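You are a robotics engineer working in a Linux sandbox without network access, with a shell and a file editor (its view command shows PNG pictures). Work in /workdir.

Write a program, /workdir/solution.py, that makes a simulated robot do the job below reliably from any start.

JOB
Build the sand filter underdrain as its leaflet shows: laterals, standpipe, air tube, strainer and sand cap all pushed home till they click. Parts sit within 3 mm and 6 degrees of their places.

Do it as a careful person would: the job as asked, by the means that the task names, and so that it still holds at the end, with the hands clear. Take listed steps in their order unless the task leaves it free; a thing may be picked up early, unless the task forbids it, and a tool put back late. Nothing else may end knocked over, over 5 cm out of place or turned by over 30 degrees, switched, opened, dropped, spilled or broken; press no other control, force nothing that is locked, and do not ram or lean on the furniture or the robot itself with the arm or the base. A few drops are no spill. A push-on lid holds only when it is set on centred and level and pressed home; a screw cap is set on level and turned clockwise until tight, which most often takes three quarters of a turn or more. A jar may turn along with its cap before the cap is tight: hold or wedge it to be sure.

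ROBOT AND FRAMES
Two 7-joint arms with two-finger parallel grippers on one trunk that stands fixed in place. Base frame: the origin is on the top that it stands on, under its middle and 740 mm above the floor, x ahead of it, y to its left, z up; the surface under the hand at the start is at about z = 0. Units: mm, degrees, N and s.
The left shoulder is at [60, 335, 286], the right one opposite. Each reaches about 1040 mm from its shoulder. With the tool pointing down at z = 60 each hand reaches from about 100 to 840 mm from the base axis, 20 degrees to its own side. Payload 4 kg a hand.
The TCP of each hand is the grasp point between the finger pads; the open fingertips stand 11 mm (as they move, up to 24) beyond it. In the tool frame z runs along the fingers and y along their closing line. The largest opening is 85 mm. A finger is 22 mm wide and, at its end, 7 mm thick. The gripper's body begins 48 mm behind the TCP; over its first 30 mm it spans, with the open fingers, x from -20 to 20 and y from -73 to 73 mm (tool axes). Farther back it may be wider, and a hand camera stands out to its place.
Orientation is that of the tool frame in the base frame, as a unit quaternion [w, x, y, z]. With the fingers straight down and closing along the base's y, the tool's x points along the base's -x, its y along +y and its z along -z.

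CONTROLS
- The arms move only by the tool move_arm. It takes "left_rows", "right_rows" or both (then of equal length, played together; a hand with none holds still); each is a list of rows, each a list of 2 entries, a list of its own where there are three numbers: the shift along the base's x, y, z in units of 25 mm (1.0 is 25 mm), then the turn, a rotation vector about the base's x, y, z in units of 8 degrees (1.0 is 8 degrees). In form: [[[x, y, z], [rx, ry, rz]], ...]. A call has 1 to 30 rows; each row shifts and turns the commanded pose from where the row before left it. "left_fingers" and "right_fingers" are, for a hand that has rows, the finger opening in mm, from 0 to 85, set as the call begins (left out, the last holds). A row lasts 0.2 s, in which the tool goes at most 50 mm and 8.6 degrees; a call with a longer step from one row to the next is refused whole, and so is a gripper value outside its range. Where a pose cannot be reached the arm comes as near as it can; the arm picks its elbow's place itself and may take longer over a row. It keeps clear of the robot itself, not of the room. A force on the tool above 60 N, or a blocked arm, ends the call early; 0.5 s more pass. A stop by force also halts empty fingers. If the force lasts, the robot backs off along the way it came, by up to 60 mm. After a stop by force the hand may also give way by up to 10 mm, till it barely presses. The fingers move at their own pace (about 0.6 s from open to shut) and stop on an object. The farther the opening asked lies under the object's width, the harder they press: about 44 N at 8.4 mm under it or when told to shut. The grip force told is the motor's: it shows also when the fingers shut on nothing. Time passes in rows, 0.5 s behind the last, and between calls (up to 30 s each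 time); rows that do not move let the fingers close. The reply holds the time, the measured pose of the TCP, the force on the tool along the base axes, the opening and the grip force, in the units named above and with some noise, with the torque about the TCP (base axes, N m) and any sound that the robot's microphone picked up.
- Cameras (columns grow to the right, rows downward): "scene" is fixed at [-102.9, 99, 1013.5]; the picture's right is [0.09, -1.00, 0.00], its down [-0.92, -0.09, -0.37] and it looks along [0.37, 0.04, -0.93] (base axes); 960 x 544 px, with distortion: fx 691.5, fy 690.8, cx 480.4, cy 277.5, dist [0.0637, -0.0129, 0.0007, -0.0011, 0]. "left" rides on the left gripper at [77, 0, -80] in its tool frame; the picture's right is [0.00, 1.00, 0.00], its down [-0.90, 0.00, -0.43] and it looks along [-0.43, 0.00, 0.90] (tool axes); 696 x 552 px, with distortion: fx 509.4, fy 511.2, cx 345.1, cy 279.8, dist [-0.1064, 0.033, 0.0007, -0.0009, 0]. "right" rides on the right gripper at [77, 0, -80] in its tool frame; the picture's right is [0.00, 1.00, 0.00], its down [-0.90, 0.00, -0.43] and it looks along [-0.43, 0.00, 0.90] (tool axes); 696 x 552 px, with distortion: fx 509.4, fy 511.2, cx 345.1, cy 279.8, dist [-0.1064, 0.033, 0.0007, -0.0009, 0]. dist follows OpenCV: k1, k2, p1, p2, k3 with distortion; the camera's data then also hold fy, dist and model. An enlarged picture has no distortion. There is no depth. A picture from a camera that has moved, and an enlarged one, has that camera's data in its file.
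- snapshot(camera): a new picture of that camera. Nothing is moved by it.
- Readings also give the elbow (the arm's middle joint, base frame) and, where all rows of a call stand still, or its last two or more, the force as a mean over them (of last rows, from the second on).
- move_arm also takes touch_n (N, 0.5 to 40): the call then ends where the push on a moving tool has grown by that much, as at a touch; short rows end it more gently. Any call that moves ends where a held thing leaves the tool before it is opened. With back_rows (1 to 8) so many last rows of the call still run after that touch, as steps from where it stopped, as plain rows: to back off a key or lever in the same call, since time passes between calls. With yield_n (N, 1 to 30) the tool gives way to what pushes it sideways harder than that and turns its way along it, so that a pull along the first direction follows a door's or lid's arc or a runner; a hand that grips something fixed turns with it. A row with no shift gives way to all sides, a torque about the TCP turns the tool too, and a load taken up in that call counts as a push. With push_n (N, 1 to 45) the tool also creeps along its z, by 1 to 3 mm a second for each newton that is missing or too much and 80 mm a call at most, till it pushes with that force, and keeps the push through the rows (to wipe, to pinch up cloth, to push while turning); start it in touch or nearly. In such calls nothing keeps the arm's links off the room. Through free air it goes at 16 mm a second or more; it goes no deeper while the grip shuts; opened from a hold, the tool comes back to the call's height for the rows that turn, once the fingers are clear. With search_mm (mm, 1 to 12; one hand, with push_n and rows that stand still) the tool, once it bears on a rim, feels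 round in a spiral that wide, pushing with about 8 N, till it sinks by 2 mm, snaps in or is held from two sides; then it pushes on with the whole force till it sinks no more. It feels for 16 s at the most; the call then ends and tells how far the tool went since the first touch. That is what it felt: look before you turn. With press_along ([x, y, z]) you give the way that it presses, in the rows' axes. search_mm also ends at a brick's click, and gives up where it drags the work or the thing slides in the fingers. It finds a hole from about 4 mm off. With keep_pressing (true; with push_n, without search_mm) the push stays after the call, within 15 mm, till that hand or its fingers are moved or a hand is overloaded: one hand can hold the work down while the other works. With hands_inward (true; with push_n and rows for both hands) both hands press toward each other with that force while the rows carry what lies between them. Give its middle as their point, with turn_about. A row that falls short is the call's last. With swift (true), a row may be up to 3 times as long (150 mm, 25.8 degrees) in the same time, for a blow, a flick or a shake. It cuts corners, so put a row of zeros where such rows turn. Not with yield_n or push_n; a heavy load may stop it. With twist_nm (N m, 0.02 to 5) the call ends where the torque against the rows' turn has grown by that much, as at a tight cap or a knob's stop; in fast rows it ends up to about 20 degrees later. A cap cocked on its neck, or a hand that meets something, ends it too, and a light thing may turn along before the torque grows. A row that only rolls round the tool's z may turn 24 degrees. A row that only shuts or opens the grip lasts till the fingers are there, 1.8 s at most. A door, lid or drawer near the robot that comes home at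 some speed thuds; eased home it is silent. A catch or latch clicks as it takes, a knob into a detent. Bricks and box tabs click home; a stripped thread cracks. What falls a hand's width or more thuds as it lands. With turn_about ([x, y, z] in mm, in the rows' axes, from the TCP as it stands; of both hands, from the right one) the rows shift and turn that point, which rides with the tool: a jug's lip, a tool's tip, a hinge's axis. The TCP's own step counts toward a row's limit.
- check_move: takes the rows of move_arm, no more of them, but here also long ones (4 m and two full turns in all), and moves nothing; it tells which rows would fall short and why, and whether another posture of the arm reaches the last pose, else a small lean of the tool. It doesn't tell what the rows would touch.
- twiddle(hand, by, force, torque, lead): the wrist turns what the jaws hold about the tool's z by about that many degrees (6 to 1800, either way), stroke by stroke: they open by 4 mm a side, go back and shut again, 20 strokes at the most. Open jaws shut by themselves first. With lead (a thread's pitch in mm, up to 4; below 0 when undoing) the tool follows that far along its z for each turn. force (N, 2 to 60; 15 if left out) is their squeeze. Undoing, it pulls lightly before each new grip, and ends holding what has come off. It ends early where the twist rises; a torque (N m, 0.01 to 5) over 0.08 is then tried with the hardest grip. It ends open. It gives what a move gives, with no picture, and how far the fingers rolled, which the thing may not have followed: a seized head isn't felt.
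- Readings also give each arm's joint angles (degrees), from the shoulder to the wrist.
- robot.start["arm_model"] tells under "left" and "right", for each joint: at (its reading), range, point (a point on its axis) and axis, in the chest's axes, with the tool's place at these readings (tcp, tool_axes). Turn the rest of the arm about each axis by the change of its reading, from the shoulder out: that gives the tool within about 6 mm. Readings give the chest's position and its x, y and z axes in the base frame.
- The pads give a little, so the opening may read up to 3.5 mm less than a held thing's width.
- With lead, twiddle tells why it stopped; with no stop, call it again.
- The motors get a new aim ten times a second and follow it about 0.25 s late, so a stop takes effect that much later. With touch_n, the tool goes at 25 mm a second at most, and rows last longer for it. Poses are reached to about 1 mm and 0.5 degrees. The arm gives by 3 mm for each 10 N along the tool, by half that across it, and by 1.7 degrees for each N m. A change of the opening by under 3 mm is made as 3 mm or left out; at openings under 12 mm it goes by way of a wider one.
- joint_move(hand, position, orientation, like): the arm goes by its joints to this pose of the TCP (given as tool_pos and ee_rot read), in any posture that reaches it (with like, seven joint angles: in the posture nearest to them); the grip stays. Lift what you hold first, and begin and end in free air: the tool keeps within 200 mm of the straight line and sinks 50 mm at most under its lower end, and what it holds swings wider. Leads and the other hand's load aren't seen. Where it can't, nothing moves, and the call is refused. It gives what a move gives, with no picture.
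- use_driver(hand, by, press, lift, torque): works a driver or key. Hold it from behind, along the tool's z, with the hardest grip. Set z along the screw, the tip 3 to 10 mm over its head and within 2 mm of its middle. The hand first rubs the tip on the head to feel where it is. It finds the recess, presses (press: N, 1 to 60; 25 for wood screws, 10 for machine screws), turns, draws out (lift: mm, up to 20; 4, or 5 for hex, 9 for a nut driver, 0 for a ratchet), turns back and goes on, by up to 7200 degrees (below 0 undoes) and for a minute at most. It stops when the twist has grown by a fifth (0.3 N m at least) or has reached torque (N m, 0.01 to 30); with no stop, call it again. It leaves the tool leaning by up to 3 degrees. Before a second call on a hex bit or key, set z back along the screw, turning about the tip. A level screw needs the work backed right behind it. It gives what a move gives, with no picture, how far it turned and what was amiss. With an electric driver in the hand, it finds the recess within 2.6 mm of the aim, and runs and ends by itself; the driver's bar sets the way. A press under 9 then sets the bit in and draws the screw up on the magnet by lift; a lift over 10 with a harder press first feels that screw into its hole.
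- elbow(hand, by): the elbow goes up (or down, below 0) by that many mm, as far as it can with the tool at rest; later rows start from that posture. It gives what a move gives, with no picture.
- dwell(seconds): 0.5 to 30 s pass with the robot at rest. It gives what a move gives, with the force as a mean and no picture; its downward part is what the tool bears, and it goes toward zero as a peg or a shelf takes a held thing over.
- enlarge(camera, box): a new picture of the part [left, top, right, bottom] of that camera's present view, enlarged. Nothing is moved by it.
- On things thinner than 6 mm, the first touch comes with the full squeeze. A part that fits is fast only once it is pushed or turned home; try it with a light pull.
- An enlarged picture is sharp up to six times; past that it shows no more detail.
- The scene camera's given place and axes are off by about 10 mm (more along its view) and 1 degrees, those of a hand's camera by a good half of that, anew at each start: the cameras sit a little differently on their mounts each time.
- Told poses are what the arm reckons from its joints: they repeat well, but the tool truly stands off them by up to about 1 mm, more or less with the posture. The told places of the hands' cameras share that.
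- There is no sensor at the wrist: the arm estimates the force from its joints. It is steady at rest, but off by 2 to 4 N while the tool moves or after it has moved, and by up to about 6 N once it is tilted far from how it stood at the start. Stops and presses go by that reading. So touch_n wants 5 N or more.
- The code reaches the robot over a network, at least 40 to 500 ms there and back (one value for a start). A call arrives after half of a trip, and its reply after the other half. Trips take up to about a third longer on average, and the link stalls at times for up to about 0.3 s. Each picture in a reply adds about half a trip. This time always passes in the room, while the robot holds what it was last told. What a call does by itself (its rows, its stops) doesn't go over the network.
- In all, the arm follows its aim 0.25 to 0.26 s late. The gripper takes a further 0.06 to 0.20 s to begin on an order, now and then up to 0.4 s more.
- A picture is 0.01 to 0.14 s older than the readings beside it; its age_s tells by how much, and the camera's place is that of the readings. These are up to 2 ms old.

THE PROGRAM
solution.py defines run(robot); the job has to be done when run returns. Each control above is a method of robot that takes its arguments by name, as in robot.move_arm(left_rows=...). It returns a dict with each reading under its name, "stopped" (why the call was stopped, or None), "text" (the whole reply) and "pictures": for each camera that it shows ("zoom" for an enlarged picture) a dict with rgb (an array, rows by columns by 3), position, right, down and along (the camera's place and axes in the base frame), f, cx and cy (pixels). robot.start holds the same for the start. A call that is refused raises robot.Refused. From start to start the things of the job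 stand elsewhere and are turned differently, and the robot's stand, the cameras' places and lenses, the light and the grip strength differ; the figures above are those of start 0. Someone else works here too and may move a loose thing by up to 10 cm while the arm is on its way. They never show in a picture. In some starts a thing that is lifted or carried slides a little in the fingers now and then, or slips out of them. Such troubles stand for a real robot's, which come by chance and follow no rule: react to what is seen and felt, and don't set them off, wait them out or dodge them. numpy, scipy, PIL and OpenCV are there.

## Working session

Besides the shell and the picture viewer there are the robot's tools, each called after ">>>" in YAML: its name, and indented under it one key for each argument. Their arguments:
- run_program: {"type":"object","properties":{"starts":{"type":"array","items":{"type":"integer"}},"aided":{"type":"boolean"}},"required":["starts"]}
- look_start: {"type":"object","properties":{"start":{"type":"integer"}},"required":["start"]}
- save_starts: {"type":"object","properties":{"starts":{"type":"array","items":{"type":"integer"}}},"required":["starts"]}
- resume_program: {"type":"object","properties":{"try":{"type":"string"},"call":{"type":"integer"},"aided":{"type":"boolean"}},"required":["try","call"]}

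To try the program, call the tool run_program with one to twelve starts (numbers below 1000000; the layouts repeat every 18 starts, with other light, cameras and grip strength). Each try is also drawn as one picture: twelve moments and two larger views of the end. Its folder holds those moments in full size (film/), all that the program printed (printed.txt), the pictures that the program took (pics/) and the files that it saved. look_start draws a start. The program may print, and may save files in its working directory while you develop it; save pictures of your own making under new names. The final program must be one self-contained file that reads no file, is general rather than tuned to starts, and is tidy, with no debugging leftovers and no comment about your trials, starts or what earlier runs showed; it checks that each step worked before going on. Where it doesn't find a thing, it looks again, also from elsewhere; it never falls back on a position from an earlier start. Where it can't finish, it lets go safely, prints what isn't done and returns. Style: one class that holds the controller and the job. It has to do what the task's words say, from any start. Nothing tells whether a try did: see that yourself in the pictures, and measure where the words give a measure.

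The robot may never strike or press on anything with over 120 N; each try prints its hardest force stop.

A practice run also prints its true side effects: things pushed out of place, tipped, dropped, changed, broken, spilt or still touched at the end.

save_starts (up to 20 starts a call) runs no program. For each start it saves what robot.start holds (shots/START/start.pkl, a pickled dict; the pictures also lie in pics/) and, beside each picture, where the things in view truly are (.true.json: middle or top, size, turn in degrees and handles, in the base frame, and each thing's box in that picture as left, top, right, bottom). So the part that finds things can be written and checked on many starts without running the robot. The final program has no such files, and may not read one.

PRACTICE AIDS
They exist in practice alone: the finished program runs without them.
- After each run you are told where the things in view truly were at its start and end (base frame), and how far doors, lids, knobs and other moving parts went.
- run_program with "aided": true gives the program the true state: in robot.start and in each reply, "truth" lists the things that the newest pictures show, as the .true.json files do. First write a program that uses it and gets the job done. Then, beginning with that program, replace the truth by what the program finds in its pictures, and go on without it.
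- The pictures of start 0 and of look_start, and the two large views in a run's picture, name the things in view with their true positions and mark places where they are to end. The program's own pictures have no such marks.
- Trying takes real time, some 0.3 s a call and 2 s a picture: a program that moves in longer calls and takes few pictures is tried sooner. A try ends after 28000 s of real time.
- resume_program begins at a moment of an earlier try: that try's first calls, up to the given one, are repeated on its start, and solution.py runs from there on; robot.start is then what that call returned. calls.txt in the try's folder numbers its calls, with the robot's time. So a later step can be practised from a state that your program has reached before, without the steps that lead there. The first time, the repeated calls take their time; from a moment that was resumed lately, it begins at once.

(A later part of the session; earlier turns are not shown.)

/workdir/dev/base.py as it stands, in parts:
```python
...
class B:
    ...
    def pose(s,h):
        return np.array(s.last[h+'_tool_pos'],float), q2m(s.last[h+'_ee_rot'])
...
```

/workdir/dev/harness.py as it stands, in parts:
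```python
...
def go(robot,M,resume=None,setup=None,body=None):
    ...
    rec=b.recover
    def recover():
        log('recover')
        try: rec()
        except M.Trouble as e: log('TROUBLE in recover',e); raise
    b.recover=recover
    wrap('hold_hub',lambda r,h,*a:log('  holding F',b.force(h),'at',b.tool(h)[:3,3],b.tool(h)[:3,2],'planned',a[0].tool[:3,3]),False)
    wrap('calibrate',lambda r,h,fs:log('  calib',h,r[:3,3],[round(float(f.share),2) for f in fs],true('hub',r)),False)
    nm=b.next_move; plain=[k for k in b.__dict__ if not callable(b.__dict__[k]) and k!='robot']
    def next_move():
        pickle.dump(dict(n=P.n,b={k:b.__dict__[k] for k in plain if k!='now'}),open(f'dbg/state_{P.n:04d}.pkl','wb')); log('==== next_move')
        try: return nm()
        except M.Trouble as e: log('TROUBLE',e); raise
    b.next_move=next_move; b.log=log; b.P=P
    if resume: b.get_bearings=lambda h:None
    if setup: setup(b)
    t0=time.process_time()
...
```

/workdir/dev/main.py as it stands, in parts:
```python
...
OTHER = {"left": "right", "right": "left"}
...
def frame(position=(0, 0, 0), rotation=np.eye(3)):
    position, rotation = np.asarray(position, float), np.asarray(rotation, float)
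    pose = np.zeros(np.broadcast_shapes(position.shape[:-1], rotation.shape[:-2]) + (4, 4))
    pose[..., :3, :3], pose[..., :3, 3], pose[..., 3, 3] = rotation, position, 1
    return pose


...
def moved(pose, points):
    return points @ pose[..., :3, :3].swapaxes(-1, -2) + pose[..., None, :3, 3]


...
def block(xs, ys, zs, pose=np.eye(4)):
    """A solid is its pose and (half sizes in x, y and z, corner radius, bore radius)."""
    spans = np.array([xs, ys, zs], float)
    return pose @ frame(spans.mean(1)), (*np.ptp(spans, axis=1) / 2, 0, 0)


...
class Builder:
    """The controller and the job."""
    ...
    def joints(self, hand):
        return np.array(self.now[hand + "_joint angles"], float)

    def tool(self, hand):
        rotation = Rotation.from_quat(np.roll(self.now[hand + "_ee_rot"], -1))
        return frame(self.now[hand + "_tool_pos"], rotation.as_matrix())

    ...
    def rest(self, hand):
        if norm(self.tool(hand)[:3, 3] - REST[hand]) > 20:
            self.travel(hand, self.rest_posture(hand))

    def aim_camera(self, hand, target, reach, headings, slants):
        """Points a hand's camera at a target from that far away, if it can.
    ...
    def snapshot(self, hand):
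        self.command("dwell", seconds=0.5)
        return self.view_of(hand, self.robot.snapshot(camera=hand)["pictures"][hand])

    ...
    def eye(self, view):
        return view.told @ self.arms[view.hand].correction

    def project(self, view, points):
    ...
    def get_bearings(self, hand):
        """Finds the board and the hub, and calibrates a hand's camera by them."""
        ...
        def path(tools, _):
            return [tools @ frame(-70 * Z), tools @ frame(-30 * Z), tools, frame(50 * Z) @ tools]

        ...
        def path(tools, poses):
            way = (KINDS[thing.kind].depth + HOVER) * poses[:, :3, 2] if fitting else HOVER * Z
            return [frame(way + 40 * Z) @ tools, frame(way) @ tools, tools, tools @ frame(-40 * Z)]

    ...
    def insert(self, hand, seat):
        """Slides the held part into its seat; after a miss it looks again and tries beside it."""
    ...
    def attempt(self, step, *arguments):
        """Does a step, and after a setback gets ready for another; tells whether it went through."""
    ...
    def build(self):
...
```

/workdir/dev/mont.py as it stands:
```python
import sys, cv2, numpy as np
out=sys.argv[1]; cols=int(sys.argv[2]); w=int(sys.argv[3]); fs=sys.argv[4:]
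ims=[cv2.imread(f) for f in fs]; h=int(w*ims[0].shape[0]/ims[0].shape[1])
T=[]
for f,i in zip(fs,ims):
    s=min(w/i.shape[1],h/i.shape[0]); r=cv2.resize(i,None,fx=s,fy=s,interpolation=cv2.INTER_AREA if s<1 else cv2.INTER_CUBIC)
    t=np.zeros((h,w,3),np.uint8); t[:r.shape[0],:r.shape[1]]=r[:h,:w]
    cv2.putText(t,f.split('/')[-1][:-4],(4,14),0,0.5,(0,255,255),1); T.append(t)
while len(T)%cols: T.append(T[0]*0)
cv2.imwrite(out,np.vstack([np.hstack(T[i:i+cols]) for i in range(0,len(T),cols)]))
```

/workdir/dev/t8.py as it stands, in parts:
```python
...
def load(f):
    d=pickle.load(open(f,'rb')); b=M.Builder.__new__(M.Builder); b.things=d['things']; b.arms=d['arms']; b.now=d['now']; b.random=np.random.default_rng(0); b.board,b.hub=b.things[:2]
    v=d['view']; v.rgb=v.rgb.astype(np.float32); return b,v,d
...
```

View /workdir/runs/022_start117/film.png

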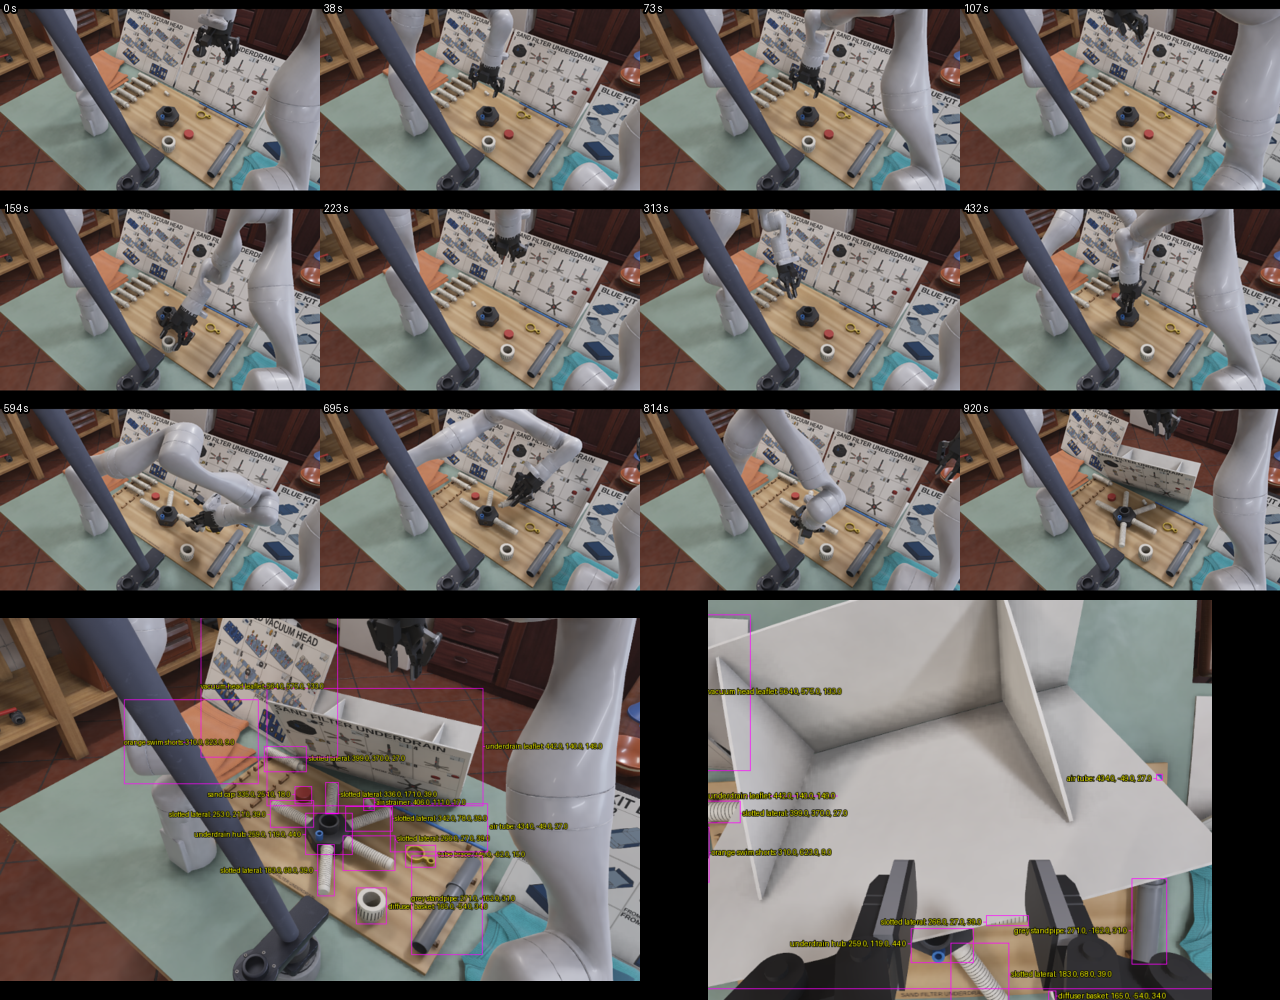

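```bash
cd /workdir; awk '$1+0>=569 && $1+0<=600' runs/022_start117/log.txt | cut -c1-230; python3 - <<'E'
import pickle,sys
sys.path.insert(0,'dev')
import numpy as np
np.set_printoptions(precision=1,suppress=True,linewidth=200)
for n in (44,79,228,499,569):
    st=pickle.load(open(f'runs/022_start117/dbg/state_{n:04d}.pkl','rb'))['b']
    print(n,st['board'].pose is not None and st['board'].pose[:3].ravel(), [p[:3,3] for p,s in st['room'][-5:-3]])
E
grep -n "board" runs/022_start117/log.txt | head | cut -c1-200
```

```text
 569  856.7 ==== next_move
 577  869.3   track 0.94 0.61 0.63 0.71 0.95 0.75 0.80 0.68 0.94 hub [271.4 114.2   9. ] lost []
 577  869.3 fit_part lateral
 577  869.3 grasp lateral right cost 224 lean -15 q[  58   65    0   35   -9   67 -146]
 587  889.7   STOP joint_move stopped (right hand): the force on the tool passed its limit at 73 N (the readings are from after the stop) at [516.2 227.5 258.3]
 587  889.7 TROUBLE the right arm was stopped on its way: stopped (right hand): the force on the tool passed its limit at 73 N (the readings are from after the stop); the commanded pose is now the measured one
 587  889.7 recover
 589  891.9 ==== next_move
 590  893.2   STOP joint_move stopped (right hand): the held thing left the tool at [468.2 229.5 278.5]
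 590  893.2 TROUBLE the right arm was stopped on its way: stopped (right hand): the held thing left the tool; the commanded pose is now the measured one
 590  893.2 recover
 592  895.4 ==== next_move
 597  899.9   settle lateral 0.12 0.97 [426.8 297.2  26.8] [0. 1. 0.] err [ 28.9 -10.8  -0. ] tilt 89.9/90
 598  899.9   settle cap 0.19 1.00 [352.8 243.1   9.2] [-0.  0.  1.] err [ 17.8 -10.9   0.2] tilt 0.1/0
 598  899.9   track  hub [258.7 119.1   9. ] lost ['lateral', 'cap']
 599  899.9   settle lateral 0.27 0.99 [476.6  12.9  14. ] [-0.2  1.  -0. ] err [119.1  -5.1 -25. ] tilt 90.0/90
 600  899.9   settle lateral 0.27 1.00 [476.1  14.7  14. ] [-0.2  1.  -0. ] err [118.6  -3.2 -25. ] tilt 90.0/90
44 [  1.    0.   -0.  294.7  -0.    1.    0.  107.    0.   -0.    1.   10.1] [array([775.8, 221. ,  -5.7]), array([ 660.3, -419.8,  -16. ])]
79 [  1.    0.    0.  288.   -0.    1.    0.  109.6   0.    0.    1.    9. ] [array([769. , 223.2, -11.4]), array([ 652.8, -417.5,  -21.5])]
228 [  1.    0.    0.  289.5  -0.    1.    0.  110.    0.    0.    1.    9. ] [array([770.5, 223.5, -11.4]), array([ 654.2, -417.2,  -21.5])]
499 [  1.    0.    0.  290.1  -0.    1.    0.  113.3   0.    0.    1.    9. ] [array([771.3, 225.8, -11.4]), array([ 653.7, -414.6,  -21.5])]
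569 [  1.    0.    0.  290.6  -0.    1.    0.  113.8   0.    0.    1.    9. ] [array([771.9, 226.4, -11.4]), array([ 654.3, -414. ,  -21.5])]
2:   8   19.0   settle board 0.58 0.91 [294.7 107.   10.1] [-0.  0.  1.] 
229:    local = (inv(self.board.pose) @ middle)[:2, 3]
```

```bash
cd /workdir; python3 - <<'E'
s=open('dev/harness.py').read()
s=s.replace("    nm=b.next_move;","""    mv=open('moves.txt','w'); st_=b.stride
    def stride(hand,posture,*a):
        try: return st_(hand,posture,*a)
        finally: print(P.n,f'{P.t:.1f}',hand,'want',posture.round().astype(int),'got',b.joints(hand).round().astype(int),b.tool(hand)[:3,3].round().astype(int),b.tool(hand)[:3,2],file=mv,flush=True)
    b.stride=stride
    nm=b.next_move;""")
open('dev/harness.py','w').write(s)
E
cat > dev/res.sh <<'E'
#!/bin/bash
# res.sh run call [moves]
cat > /workdir/solution.py <<X
import sys,os
sys.path.insert(0,'/workdir/dev')
import main as M, harness
M.print=lambda *a:None
def body(b):
    if not ${3:-0}: return M.Builder.build(b)
    for _ in range(${3:-0}): b.attempt(b.next_move)
def run(robot):
    harness.go(robot,M,resume='/workdir/runs/$1/dbg/state_$(printf %04d $2).pkl',body=body)
X
E
bash dev/res.sh 022_start117 569 1
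```

```text
(no output)
```

>>> resume_program:
  try: "022_start117"
  call: 569
  aided: true

```text
start 117: the program ran to its end; ended at 897 s after 24 calls; force stops 0; side effects: vacuum leaflet was pushed out of place; picture: runs/023_start117/film.png
truly, at the start (base frame, mm): tube brace middle [391.0, -4.0, 15.0], turned 20.0 degrees; diffuser basket middle [156.0, 19.0, 34.0], turned -25.0 degrees; slotted lateral middle [162.0, 352.0, 27.0], turned 0.0 degrees; slotted lateral middle [214.0, 352.0, 27.0], turned 0.0 degrees; slotted lateral middle [266.0, 352.0, 27.0], turned 0.0 degrees; slotted lateral middle [318.0, 352.0, 27.0], turned 0.0 degrees; slotted lateral middle [370.0, 352.0, 27.0], turned 0.0 degrees; slotted lateral middle [422.0, 352.0, 27.0], turned 0.0 degrees; grey standpipe middle [270.0, -172.0, 31.0], turned -90.0 degrees; air tube middle [439.0, -66.0, 27.0], turned 180.0 degrees; air strainer middle [403.0, 214.0, 17.0], turned -103.0 degrees; sand cap middle [259.0, -9.0, 18.0], turned 110.0 degrees; underdrain leaflet middle [569.0, 10.0, 133.0], turned -90.0 degrees; orange swim shorts middle [310.0, 623.0, 9.0], its own corners (two of the hem, then the upper outer ends) [[372.0, 441.0, 4.0], [386.0, 461.0, 13.0], [464.0, 575.0, 2.0], [464.0, 564.0, 14.0]], the middle of its top edge [468.0, 754.0, 17.0], 33% lying open; underdrain hub middle [270.0, 110.0, 44.0], turned -90.0 degrees; underdrain board middle [290.0, 110.0, 14.0], turned -90.0 degrees
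truly, at the end (base frame, mm): tube brace middle [344.0, -61.0, 15.0], turned 2.0 degrees; diffuser basket middle [164.0, -54.0, 34.0], turned -9.0 degrees; slotted lateral middle [252.0, 212.0, 39.0], turned 4.0 degrees; slotted lateral middle [266.0, 27.0, 39.0], turned -176.0 degrees; slotted lateral middle [335.0, 172.0, 39.0], turned -56.0 degrees; slotted lateral middle [342.0, 80.0, 39.0], turned -116.0 degrees; slotted lateral middle [182.0, 67.0, 39.0], turned -56.0 degrees; slotted lateral middle [399.0, 370.0, 27.0], turned 2.0 degrees; grey standpipe middle [270.0, -162.0, 31.0], turned -88.0 degrees; air tube middle [433.0, -48.0, 27.0], turned -178.0 degrees; air strainer middle [406.0, 111.0, 17.0], turned 153.0 degrees; sand cap middle [333.0, 254.0, 18.0], turned 85.0 degrees; vacuum head leaflet middle [566.0, 499.0, 133.0], turned -89.0 degrees; underdrain board middle [279.0, 120.0, 14.0], turned -88.0 degrees; underdrain hub middle [259.0, 120.0, 44.0], turned -86.0 degrees; underdrain leaflet middle [552.0, 83.0, 134.0], turned -85.0 degrees
truly, parts that move: kitchen scale tare button slides from 0 (shut) to 2 (open) mm: -0 at the start, -0 to -0 on the way, -0 at the end
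END t 896.8
```

```bash
cd /workdir; cat runs/023_start117/moves.txt; cut -c1-200 runs/023_start117/log.txt; tail -14 runs/023_start117/calls.txt | tr '\n' ';'
```

```text
571 859.6 right want [ 26  35  -2  76 -14  81 -31] got [ 26  35  -2  76 -14  81 -31] [450 -46 225] [-0.3  0.1 -0.9]
572 861.6 right want [  2  24  -1  75  -7  87 -20] got [  2  24   0  75  -7  86 -19] [ 508 -269  314] [-0.1  0.1 -1. ]
573 863.4 right want [-22  13   0  75   0  92  -8] got [-21  13   1  75   0  92  -8] [ 440 -481  400] [-0. -0. -1.]
574 865.4 left want [  80   18    1  108   20   65 -100] got [  79   18   -1  108   20   65 -100] [214  17 210] [ 0.3  0.2 -0.9]
575 867.3 left want [ 77   1   0 103  20  74 -77] got [ 74   1  -3 103  20  74 -77] [234  34 339] [ 0.3  0.  -0.9]
576 869.3 left want [ 74 -16   0  98  21  83 -54] got [ 72 -16  -1  98  20  83 -53] [238  96 454] [ 0.4 -0.1 -0.9]
579 873.8 left want [ 49  -9  -1  92  16  85 -46] got [ 50  -9   0  92  16  85 -46] [324 148 451] [ 0.3  0.  -0.9]
580 875.7 left want [ 26  -2  -1  86  12  87 -38] got [ 30  -2   3  86  12  88 -38] [397 234 443] [ 0.2  0.1 -1. ]
581 877.5 left want [  2   5   0  80   8  90 -31] got [  4   5   1  79   8  90 -31] [441 354 432] [ 0.1  0.1 -1. ]
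582 879.4 left want [-21  11   0  73   4  92 -23] got [-20  11   1  74   4  92 -23] [439 496 418] [ 0.   0.1 -1. ]
583 881.2 left want [-44  18   0  67   0  94 -16] got [-44  18   0  67   0  94 -16] [379 640 400] [ 0.  0. -1.]
585 884.8 right want [  0  25   0  66  -6  84 -42] got [  0  25   0  66  -6  84 -42] [ 576 -300  353] [ 0.1  0.1 -1. ]
586 887.3 right want [ 20  37  -1  58 -11  76 -75] got [ 21  37  -1  58 -11  76 -74] [610 -52 296] [ 0.1  0.2 -1. ]
587 890.5 right want [  41   49   -2   50  -17   68 -108] got [  42   49    0   50  -19   69 -107] [520 205 232] [-0.   0.4 -0.9]
588 893.1 right want [  58   65    0   35   -9   67 -146] got [  58   66    1   34   -9   68 -146] [424 340 107] [-0.   0.3 -1. ]
 570  857.8 ==== next_move
 578  870.4   track 0.95 0.61 0.63 0.70 0.94 0.75 0.78 0.66 0.96 hub [271.3 114.4   9. ] lost []
 578  870.4 fit_part lateral
 578  870.4 grasp lateral right cost 224 lean -15 q[  58   65    0   35   -9   67 -146]
 591  894.2   settle lateral 0.25 0.90 [422.  293.6  25.6] [-0.   1.  -0.1] err [ 22.4 -14.8  -7.7] tilt 95.9/90
 591  894.2 TROUBLE the lateral is not where it was
 591  894.2 recover
 593  896.8 END cpu 2 undone ['lateral', 'standpipe', 'air tube', 'brace', 'basket', 'strainer', 'cap']
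580 875.7 s joint_move;581 877.5 s joint_move;582 879.4 s joint_move;583 881.2 s joint_move;584 882.2 s move_arm;585 884.8 s joint_move;586 887.3 s joint_move;587 890.5 s joint_move;588 893.1 s joint_move;589 894.2 s dwell;590 894.3 s snapshot;591 894.4 s enlarge;592 895.7 s dwell;593 896.8 s dwell;
```

```bash
cd /workdir; cat > solution.py <<'E'
import sys,os,pickle
sys.path.insert(0,'/workdir/dev')
import main as M, harness, numpy as np, cv2
def body(b):
    b.get_bearings('right'); b.get_bearings('left') ; b.rest('left')
    b.room=b.room+[M.block((520,900),(-900,900),(0,300))]; V=[]
    for hand,tg,sl,reach in [('right',(570,-200,150),(0,-35),480),('right',(570,-200,150),(30,-20),480),('right',(570,-330,150),(-30,-20),480),('right',(570,-200,200),(0,0),400),('right',(500,-560,120),(0,-10),480),('right',(200,-560,50),(0,0),560),('left',(600,220,150),(0,-30),480),('left',(600,650,150),(25,-15),480),('left',(250,700,50),(0,0),560)]:
        b.rest(M.OTHER[hand])
        if b.aim_camera(hand,np.array(tg),reach,range(0,360,30),M.SLANTS+sl):
            v=b.snapshot(hand); V.append(dict(eye=b.eye(v),focal=v.focal,centre=v.centre,lens=v.lens,truth=b.P.truth)); cv2.imwrite(f'v{len(V)-1}.png',v.rgb[:,:,::-1].astype(np.uint8))
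    pickle.dump(V,open('V.pkl','wb'))
def run(robot):
    harness.go(robot,M,body=body)
E
```

```text
(no output)
```

>>> run_program:
  starts: [0]
  aided: true

```text
start 0: the program ran to its end; ended at 169 s after 87 calls; force stops 0; side effects: none; picture: runs/024_start0/film.png
truly, at the start (base frame, mm): tube brace middle [208.0, 89.0, 15.0], turned -62.0 degrees; diffuser basket middle [434.0, -24.0, 34.0], turned 149.0 degrees; slotted lateral middle [212.0, 352.0, 27.0], turned 0.0 degrees; slotted lateral middle [264.0, 352.0, 27.0], turned 0.0 degrees; slotted lateral middle [316.0, 352.0, 27.0], turned 0.0 degrees; slotted lateral middle [368.0, 352.0, 27.0], turned 0.0 degrees; slotted lateral middle [420.0, 352.0, 27.0], turned 0.0 degrees; slotted lateral middle [472.0, 352.0, 27.0], turned 0.0 degrees; grey standpipe middle [320.0, -172.0, 31.0], turned -90.0 degrees; air tube middle [489.0, -66.0, 27.0], turned 180.0 degrees; air strainer middle [484.0, 167.0, 17.0], turned -103.0 degrees; sand cap middle [213.0, 190.0, 18.0], turned -81.0 degrees; underdrain hub middle [320.0, 110.0, 44.0], turned -90.0 degrees; underdrain board middle [340.0, 110.0, 14.0], turned -90.0 degrees; underdrain leaflet middle [619.0, 10.0, 133.0], turned -90.0 degrees; vacuum head leaflet middle [619.0, 440.0, 133.0], turned -90.0 degrees
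truly, at the end (base frame, mm): tube brace middle [208.0, 89.0, 15.0], turned -62.0 degrees; diffuser basket middle [434.0, -24.0, 34.0], turned 149.0 degrees; slotted lateral middle [212.0, 352.0, 27.0], turned 0.0 degrees; slotted lateral middle [264.0, 352.0, 27.0], turned 0.0 degrees; slotted lateral middle [316.0, 352.0, 27.0], turned 0.0 degrees; slotted lateral middle [368.0, 352.0, 27.0], turned 0.0 degrees; slotted lateral middle [420.0, 352.0, 27.0], turned 0.0 degrees; slotted lateral middle [472.0, 352.0, 27.0], turned 0.0 degrees; grey standpipe middle [320.0, -172.0, 31.0], turned -90.0 degrees; air tube middle [489.0, -66.0, 27.0], turned 180.0 degrees; air strainer middle [484.0, 167.0, 17.0], turned -103.0 degrees; sand cap middle [213.0, 190.0, 18.0], turned -81.0 degrees; kit box leaflet middle [504.0, -410.0, 121.0], turned -90.0 degrees; teal swim shirt middle [304.0, -369.0, 11.0], its own corners (two of the hem, then the upper outer ends) [[280.0, -249.0, 13.0], [346.0, -251.0, 9.0], [374.0, -338.0, 9.0], [232.0, -336.0, 11.0]], the middle of its top edge [302.0, -244.0, 8.0], 27% lying open; silver electrode plate middle [165.0, -535.0, 71.0], turned -90.0 degrees
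truly, parts that move: kitchen scale tare button slides from 0 (shut) to 2 (open) mm: -0 at the start, -0 to -0 on the way, -0 at the end
END t 168.6
```

```bash
cd /workdir; cat > dev/ov.py <<'E'
import pickle,sys,numpy as np,cv2
sys.path.insert(0,'/workdir/dev'); import main as M
V=pickle.load(open('/workdir/runs/024_start0/V.pkl','rb'))
b=M.Builder.__new__(M.Builder); b.eye=lambda v:v.e
def draw(k,solids):
    v=M.Record(e=V[k]['eye'],**V[k]); img=cv2.imread(f'/workdir/runs/024_start0/v{k}.png')
    for pose,size in solids:
        c=M.moved(pose,M.CORNERS*size[:3])
        for i in range(8):
            for j in range(i):
                if np.abs(M.CORNERS[i]-M.CORNERS[j]).sum()==2:
                    P=np.linspace(c[i],c[j],120); P=P[M.moved(M.inv(v.e),P)[:,2]>50]; s=M.moved(M.inv(v.e),P); P=P[(np.abs(s[:,:2]/s[:,2:])<.9).all(1)]
                    for p in b.project(v,P) if len(P) else []: cv2.circle(img,tuple(np.rint(p).astype(int)),1,(0,0,255),-1)
    cv2.imwrite(f'/tmp/o{k}.png',img)
if __name__=='__main__':
    S=[(M.frame((340,110,9))@p,s) for p,s in M.SURROUNDINGS]
    for k in range(len(V)): draw(k,S)
    seen={}
    for v in V:
        for t in v['truth']:
            if t['name'] not in seen and not any(w in t['name'] for w in('lateral','tube','cap','hub','strainer','basket','standpipe')): seen[t['name']]=1; print(t['name'],t.get('centre'),t.get('size'),t.get('yaw'),t.get('foot_top_z'))
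E
python3 dev/ov.py; python3 dev/mont.py pics/m0.png 3 500 /tmp/o?.png
```

```text
orange swim shorts [360.0, 623.0, 9.0] None None None
vacuum head leaflet [619.0, 440.0, 133.0] [420.0, 193.0, 265.0] -90.0 [0.0, 265.0]
kit box leaflet [504.0, -410.0, 121.0] [380.0, 179.0, 241.0] -90.0 [0.0, 241.0]
silver electrode plate [165.0, -535.0, 71.0] [48.0, 2.0, 130.0] -90.0 [6.0, 136.0]
black electrode plate [139.0, -535.0, 71.0] [48.0, 2.0, 130.0] -90.0 [6.0, 136.0]
teal swim shirt [304.0, -369.0, 11.0] None None None
```

View /workdir/pics/m0.png

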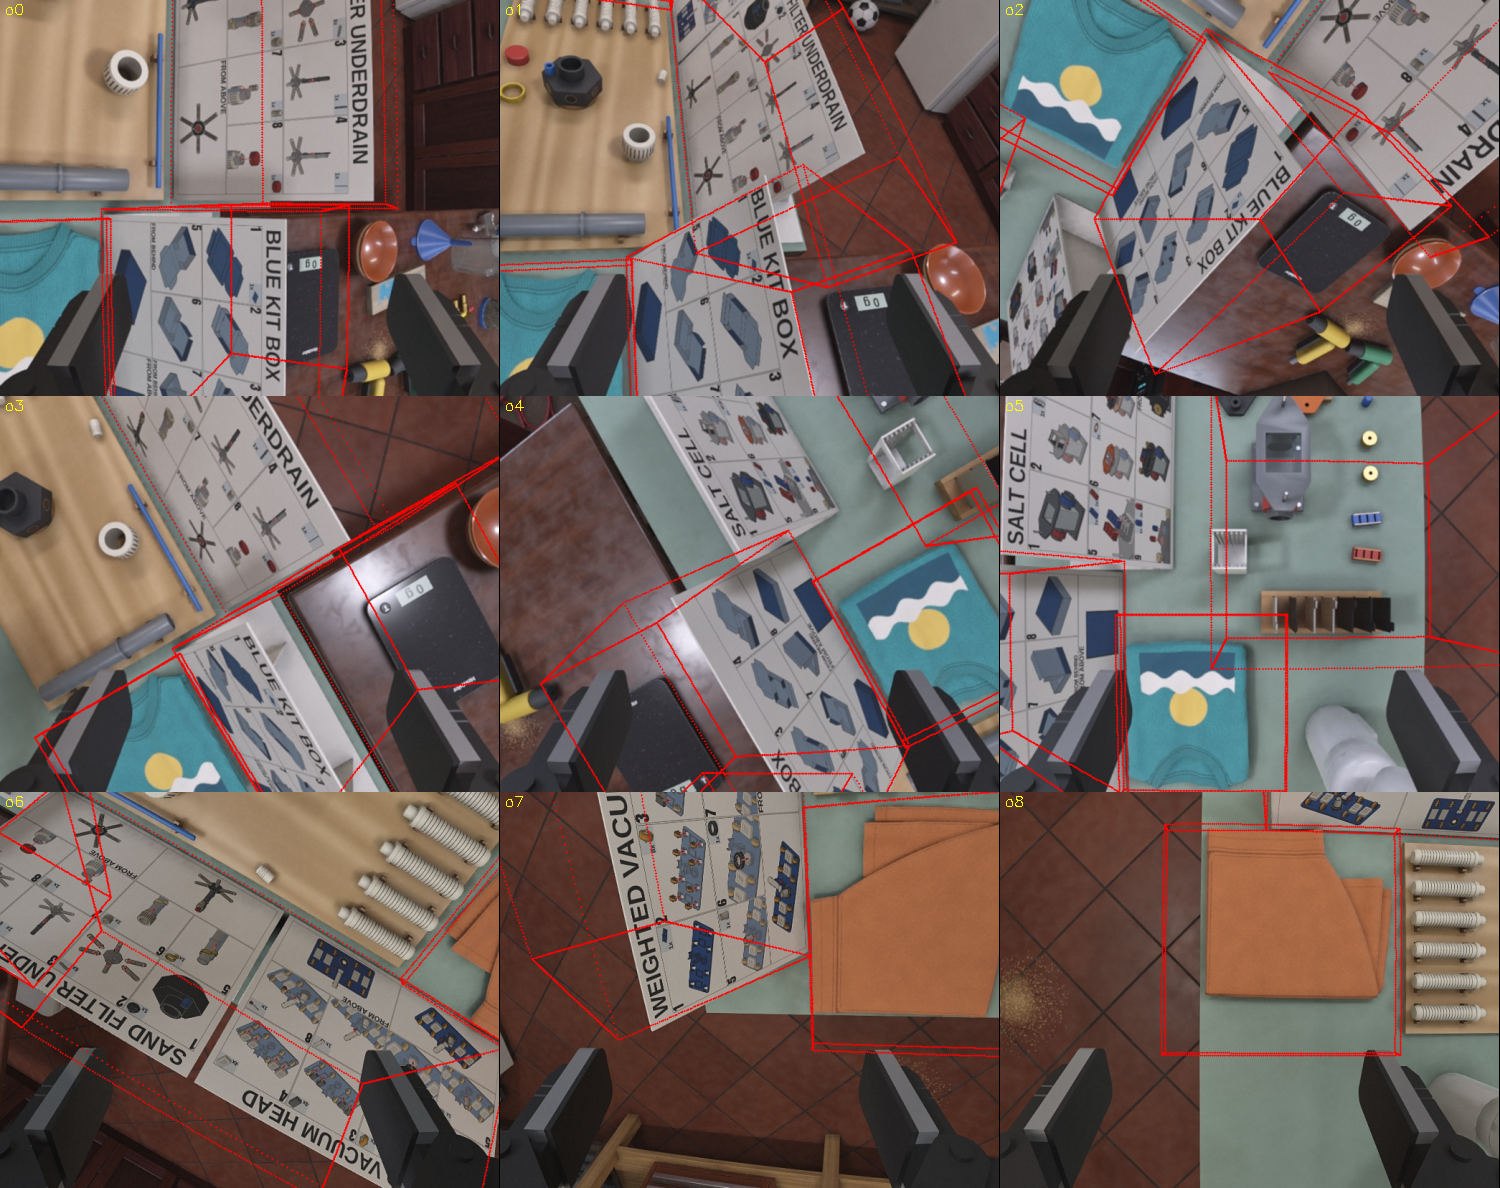

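```bash
cd /workdir/dev; cat > /tmp/tri.py <<'E'
import sys; sys.path.insert(0,'/workdir/dev')
from ov import *
from scipy.optimize import least_squares
def tri(obs,fix=None):
    def f(p):
        r=[b.project(M.Record(e=V[k]['eye'],**V[k]),p[None])[0]-1.392*np.array([u-500*(k%3),v-396*(k//3)]) for k,u,v in obs]
        if fix: r.append([10*(p[fix[0]]-fix[1])])
        return np.concatenate(r)
    s=least_squares(f,np.array([500,-200,100.])); return s.x.round(),np.abs(s.fun).max().round(1)
print('under top',tri([(0,374,201),(1,864,153),(2,1413,232),(3,349,541)]))
print('under bottom',tri([(0,173,202),(3,224,611)]))
print('kit top',tri([(0,287,220),(1,766,177),(3,247,623),(2,1305,165)]))
print('kit top2',tri([(2,1133,359),(4,672,597)]))
print('kit bottom',tri([(0,108,213),(3,180,655)]))
print('salt top',tri([(4,724,562),(2,1055,195)]), tri([(4,724,562)],(2,241)))
print('salt bottom',tri([(4,838,515),(5,1175,569)]))
print('vac top',tri([(7,652,1030)],(1,650)),tri([(6,195,1082)],(1,230)))
print('salt body',tri([(5,1280,510)],(2,50)),tri([(5,1228,555)],(2,40)))
E
python3 /tmp/tri.py
```

```text
under top (array([ 674., -200.,  265.]), np.float64(3.9))
under bottom (array([ 519., -201.,   10.]), np.float64(0.6))
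kit top (array([ 553., -219.,  236.]), np.float64(5.5))
kit top2 (array([ 548., -599.,  251.]), np.float64(1.6))
kit bottom (array([ 421., -221.,    7.]), np.float64(4.1))
salt top (array([ 444., -635.,  -23.]), np.float64(76.2)) (array([ 486., -603.,  241.]), np.float64(0.0))
salt bottom (array([ 331., -605.,  -22.]), np.float64(2.3))
vac top (array([676., 650., 262.]), np.float64(0.0)) (array([696., 230., 243.]), np.float64(0.0))
salt body (array([ 154., -693.,   50.]), np.float64(0.0)) (array([ 235., -625.,   40.]), np.float64(0.0))
```

```bash
cd /workdir; awk '$1+0>=660 && $1+0<=1015' runs/022_start122/log.txt | grep -v "seat \[" | cut -c1-215 | sed 's/drive air tube v right//' | head -64
```

```text
 662 1012.6   drive standpipe v right CLICK end 0.8/21 str 53 : 24.5/-1(0.4,1) 21.6/-1(0.6,1) 1.9/4(0.6,2) 2.0/8(0.6,3) 1.9/12(0.7,4) 1.8/18(0.5,4) 0.8/21(0.7,5) 1.1/-3(0.8,1)
 664 1015.5 ==== next_move
 669 1023.0   track 0.91 0.62 0.97 0.76 0.94 0.87 0.98 hub [273.8 112.3   9. ] lost []
 669 1023.0 fit_part air tube
 669 1023.0 grasp air tube right cost 159 lean 35 q[ 10  35   0 118 -63  40 134]
 678 1041.9   settle air tube 0.91 0.71 [443.8  50.1  26.5] [-0. -1.  0.] err [ 1.9 -1.9 -0.5] tilt 90.0/90
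 684 1050.8   lifted w 7.7
 690 1063.3 insert right [-36.   0.  46.]
 692 1064.4   grip [0.89, 0.96] d [ 0.6 -1.5  6.  -0.1 -3.3  0.1] err [-1.6 -0.3 -2.8] tilt 3.6/0
 697 1070.3   grip [0.89, 0.88] d [ 0.3  0.  -0.4  0.1  0.3 -0.1] err [-1.9  0.4 -2.8] tilt 0.8/4
 708 1082.5    silent end 13.3/13 str 43 : 18.2/-0(0.4,1) 15.9/-1(0.8,1) 13.5/-1(0.5,1) 13.5/3(0.4,2) 13.4/9(0.2,2) 13.2/13(0.4,3) 13.4/-0(0.3,2)
 711 1085.0   grip [0.81, 0.87] d [ 0.3 -0.2 -4.2 -0.1 -1.9  0.1] err [-9.4  1.3 -0. ] tilt 1.4/4
 724 1099.5    silent end 7.2/10 str 44 : 16.7/0(0.6,0) 14.7/0(0.9,1) 7.4/6(0.6,4) 7.2/10(1.0,5) 7.2/-0(1.1,1)
 727 1102.2   grip [0.85, 0.87] d [ 0.8  0.5 -0.7 -0.1  0.8  0.1] err [-8.2  2.   8.2] tilt 1.2/6
 738 1114.7    silent end 13.8/14 str 43 : 17.1/0(0.2,1) 14.1/0(0.3,1) 13.8/4(0.4,1) 13.9/8(0.2,2) 13.8/14(0.2,2) 13.7/3(0.2,1)
 741 1117.1   grip [0.75, 0.81] d [ 1.8  0.1  1.7 -0.1 -5.   0.1] err [-18.1   4.7   5.3] tilt 4.8/5
 750 1127.5    silent end 16.4/10 str 48 : 18.3/-1(0.5,1) 18.0/3(0.7,3) 17.0/7(0.7,4) 16.4/10(1.2,6) 16.3/2(1.3,2)
 753 1129.8   grip [0.6, 0.92] d [ 2.1  0.4  8.7 -0.1  4.7  0.1] err [-2.5  0.9 -0.6] tilt 5.4/8
 764 1142.4    silent end 13.3/13 str 44 : 16.5/-1(0.9,1) 14.3/-1(0.4,1) 13.4/3(0.8,1) 13.4/7(0.8,2) 13.4/13(1.1,3) 13.4/-0(1.2,1)
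 767 1144.8   grip [0.96, 0.96] d [-0.  -0.9 -0.   0.3  0.  -0.3] err [-3.1  0.1 -1.3] tilt 0.5/3
 777 1156.2    silent end 14.8/13 str 43 : 16.5/1(0.9,1) 15.0/3(0.5,0) 14.9/8(0.2,1) 14.9/13(0.3,2) 14.9/2(0.5,1)
 780 1158.5   grip [0.96, 0.97] d [ 0.2 -0.2 -0.3  0.1  0.2 -0.1] err [-2.9  0.1 -1. ] tilt 0.5/3
 790 1169.6    silent end 15.1/11 str 43 : 16.8/-0(0.2,1) 15.2/0(0.2,1) 15.1/6(0.1,2) 15.2/11(0.2,3) 15.6/-0(0.7,1)
 793 1171.9   grip [0.95, 0.96] d [-0.2  0.2  0.3 -0.  -0.2  0.1] err [-2.2  0.5 -1.8] tilt 0.3/3
 803 1183.0    silent end 14.5/11 str 43 : 16.4/-1(1.2,2) 14.5/-0(0.3,1) 14.6/5(0.4,2) 14.5/11(0.4,3) 14.6/-0(0.4,2)
 804 1184.1 TROUBLE the air tube does not go in
 804 1184.1 recover
 807 1188.3 put_down right .. ..
 814 1201.7   grip [0.95, 0.99] d [-0.2  1.3  0.7 -0.1 -0.3  0.1] err [1.6 0.6 3. ] tilt 89.5/93
 818 1208.9 ==== next_move
 825 1226.0   track 0.92 0.63 0.97 0.78 0.95 0.87 0.97 hub [273.7 111.7   9. ] lost []
 825 1226.0 fit_part air tube
 825 1226.0 grasp air tube right cost 161 lean 35 q[ 10  35   0 117 -62  40 133]
 834 1244.7   settle air tube 0.92 0.75 [444.1  47.7  26. ] [-0. -1.  0.] err [ 2.2 -1.3 -0.6] tilt 89.8/90
 840 1253.3   lifted w 7.7
 846 1265.5 insert right [-36.   0.  46.]
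 848 1266.7   grip [0.92, 0.97] d [ 0.1 -1.2  6.   0.  -3.9 -0. ] err [-2.9 -0.4 -3. ] tilt 4.2/0
 853 1272.5   grip [0.94, 0.95] d [ 0.1  0.1 -0.3  0.1  0.2 -0.1] err [-2.9  0.5 -2.6] tilt 0.3/4
 864 1284.8    silent end 13.3/12 str 43 : 16.4/0(0.6,1) 14.2/0(0.4,0) 13.4/4(0.8,1) 13.3/8(0.9,2) 13.3/12(1.0,3) 13.4/1(1.1,0)
 867 1287.2   grip [0.94, 0.95] d [ 0.3 -0.2 -0.5  0.1  0.3 -0.1] err [-2.4  0.2 -2.8] tilt 0.4/4
 878 1299.5    silent end 13.4/12 str 43 : 16.2/0(0.3,2) 13.8/-1(1.2,1) 13.5/2(1.3,1) 13.5/7(1.3,1) 13.4/12(1.3,1) 13.5/-1(1.3,2)
 881 1302.1   grip [0.93, 0.95] d [-0.   0.1 -0.3  0.   0.1 -0. ] err [-3.1 -0.2 -2.5] tilt 0.5/4
 891 1313.2    silent end 13.4/9 str 42 : 16.5/2(0.7,1) 13.8/2(1.0,1) 13.5/6(0.2,1) 13.5/9(0.5,3) 13.7/1(1.7,1)
 894 1315.7   grip [0.85, 0.9] d [ 0.3 -0.1 -5.5 -0.   1.8  0. ] err [-3.4  0.1 -0.1] tilt 2.0/4
 910 1333.4    CLICK end 0.6/14 str 40 : 15.3/0(0.7,0) 1.9/6(0.4,2) 1.8/10(0.4,3) 0.8/14(0.3,6) 0.9/0(0.4,2)
 912 1336.3 ==== next_move
 918 1348.8   track 0.92 0.60 0.60 0.80 0.94 0.84 0.98 hub [274.3 111.9   9. ] lost []
 918 1348.8 fit_part brace
 918 1348.8 grasp brace right cost 91 lean 50 q[ 32  41   0 110 -29  64 -21]
 925 1358.2   settle brace 0.75 1.00 [175.6 -58.    9. ] [-0.  0.  1.] err [ 2.6  0.3 -0.1] tilt 0.3/0
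 931 1367.2   lifted w 40.9
 934 1372.5 insert right [  0.   0. 200.]
 936 1373.7   grip [0.83, 0.83] d [-0.4 -0.4  0.7 -0.  -0.1 -0.1] err [ 2.5  0.1 -0. ] tilt 0.6/1
 941 1379.6   grip [0.84, 0.84] d [-0.1  0.1  0.3 -0.1 -0.  -0. ] err [ 2.3 -0.3 -0.1] tilt 0.1/0
 971 1412.2   drive brace v right silent end -0.0/10 str 53 : 86.4/-1(0.8,1) 84.0/-0(0.6,1) 0.1/4(0.5,1) 0.0/6(0.5,2) 0.0/10(0.6,2) 0.9/0(1.1,2)
 973 1415.1 ==== next_move
 979 1423.6   track 0.92 0.64 0.93 0.83 0.98 hub [274.2 111.7   9. ] lost []
 979 1423.6 fit_part basket
 979 1423.6 grasp basket left cost 177 lean 40 q[144  37   0 131  37  51 169]
 998 1457.8   settle basket 0.87 1.00 [ 90.9 104.5  25.9] [-1.  -0.1  0. ] err [-0.8 -0.2  0.9] tilt 89.9/90
1004 1467.2   lifted w 50.8
1004 1467.2 TROUBLE the left arm finds no free way
1004 1467.2 recover
1007 1476.7 put_down left .. ..
```

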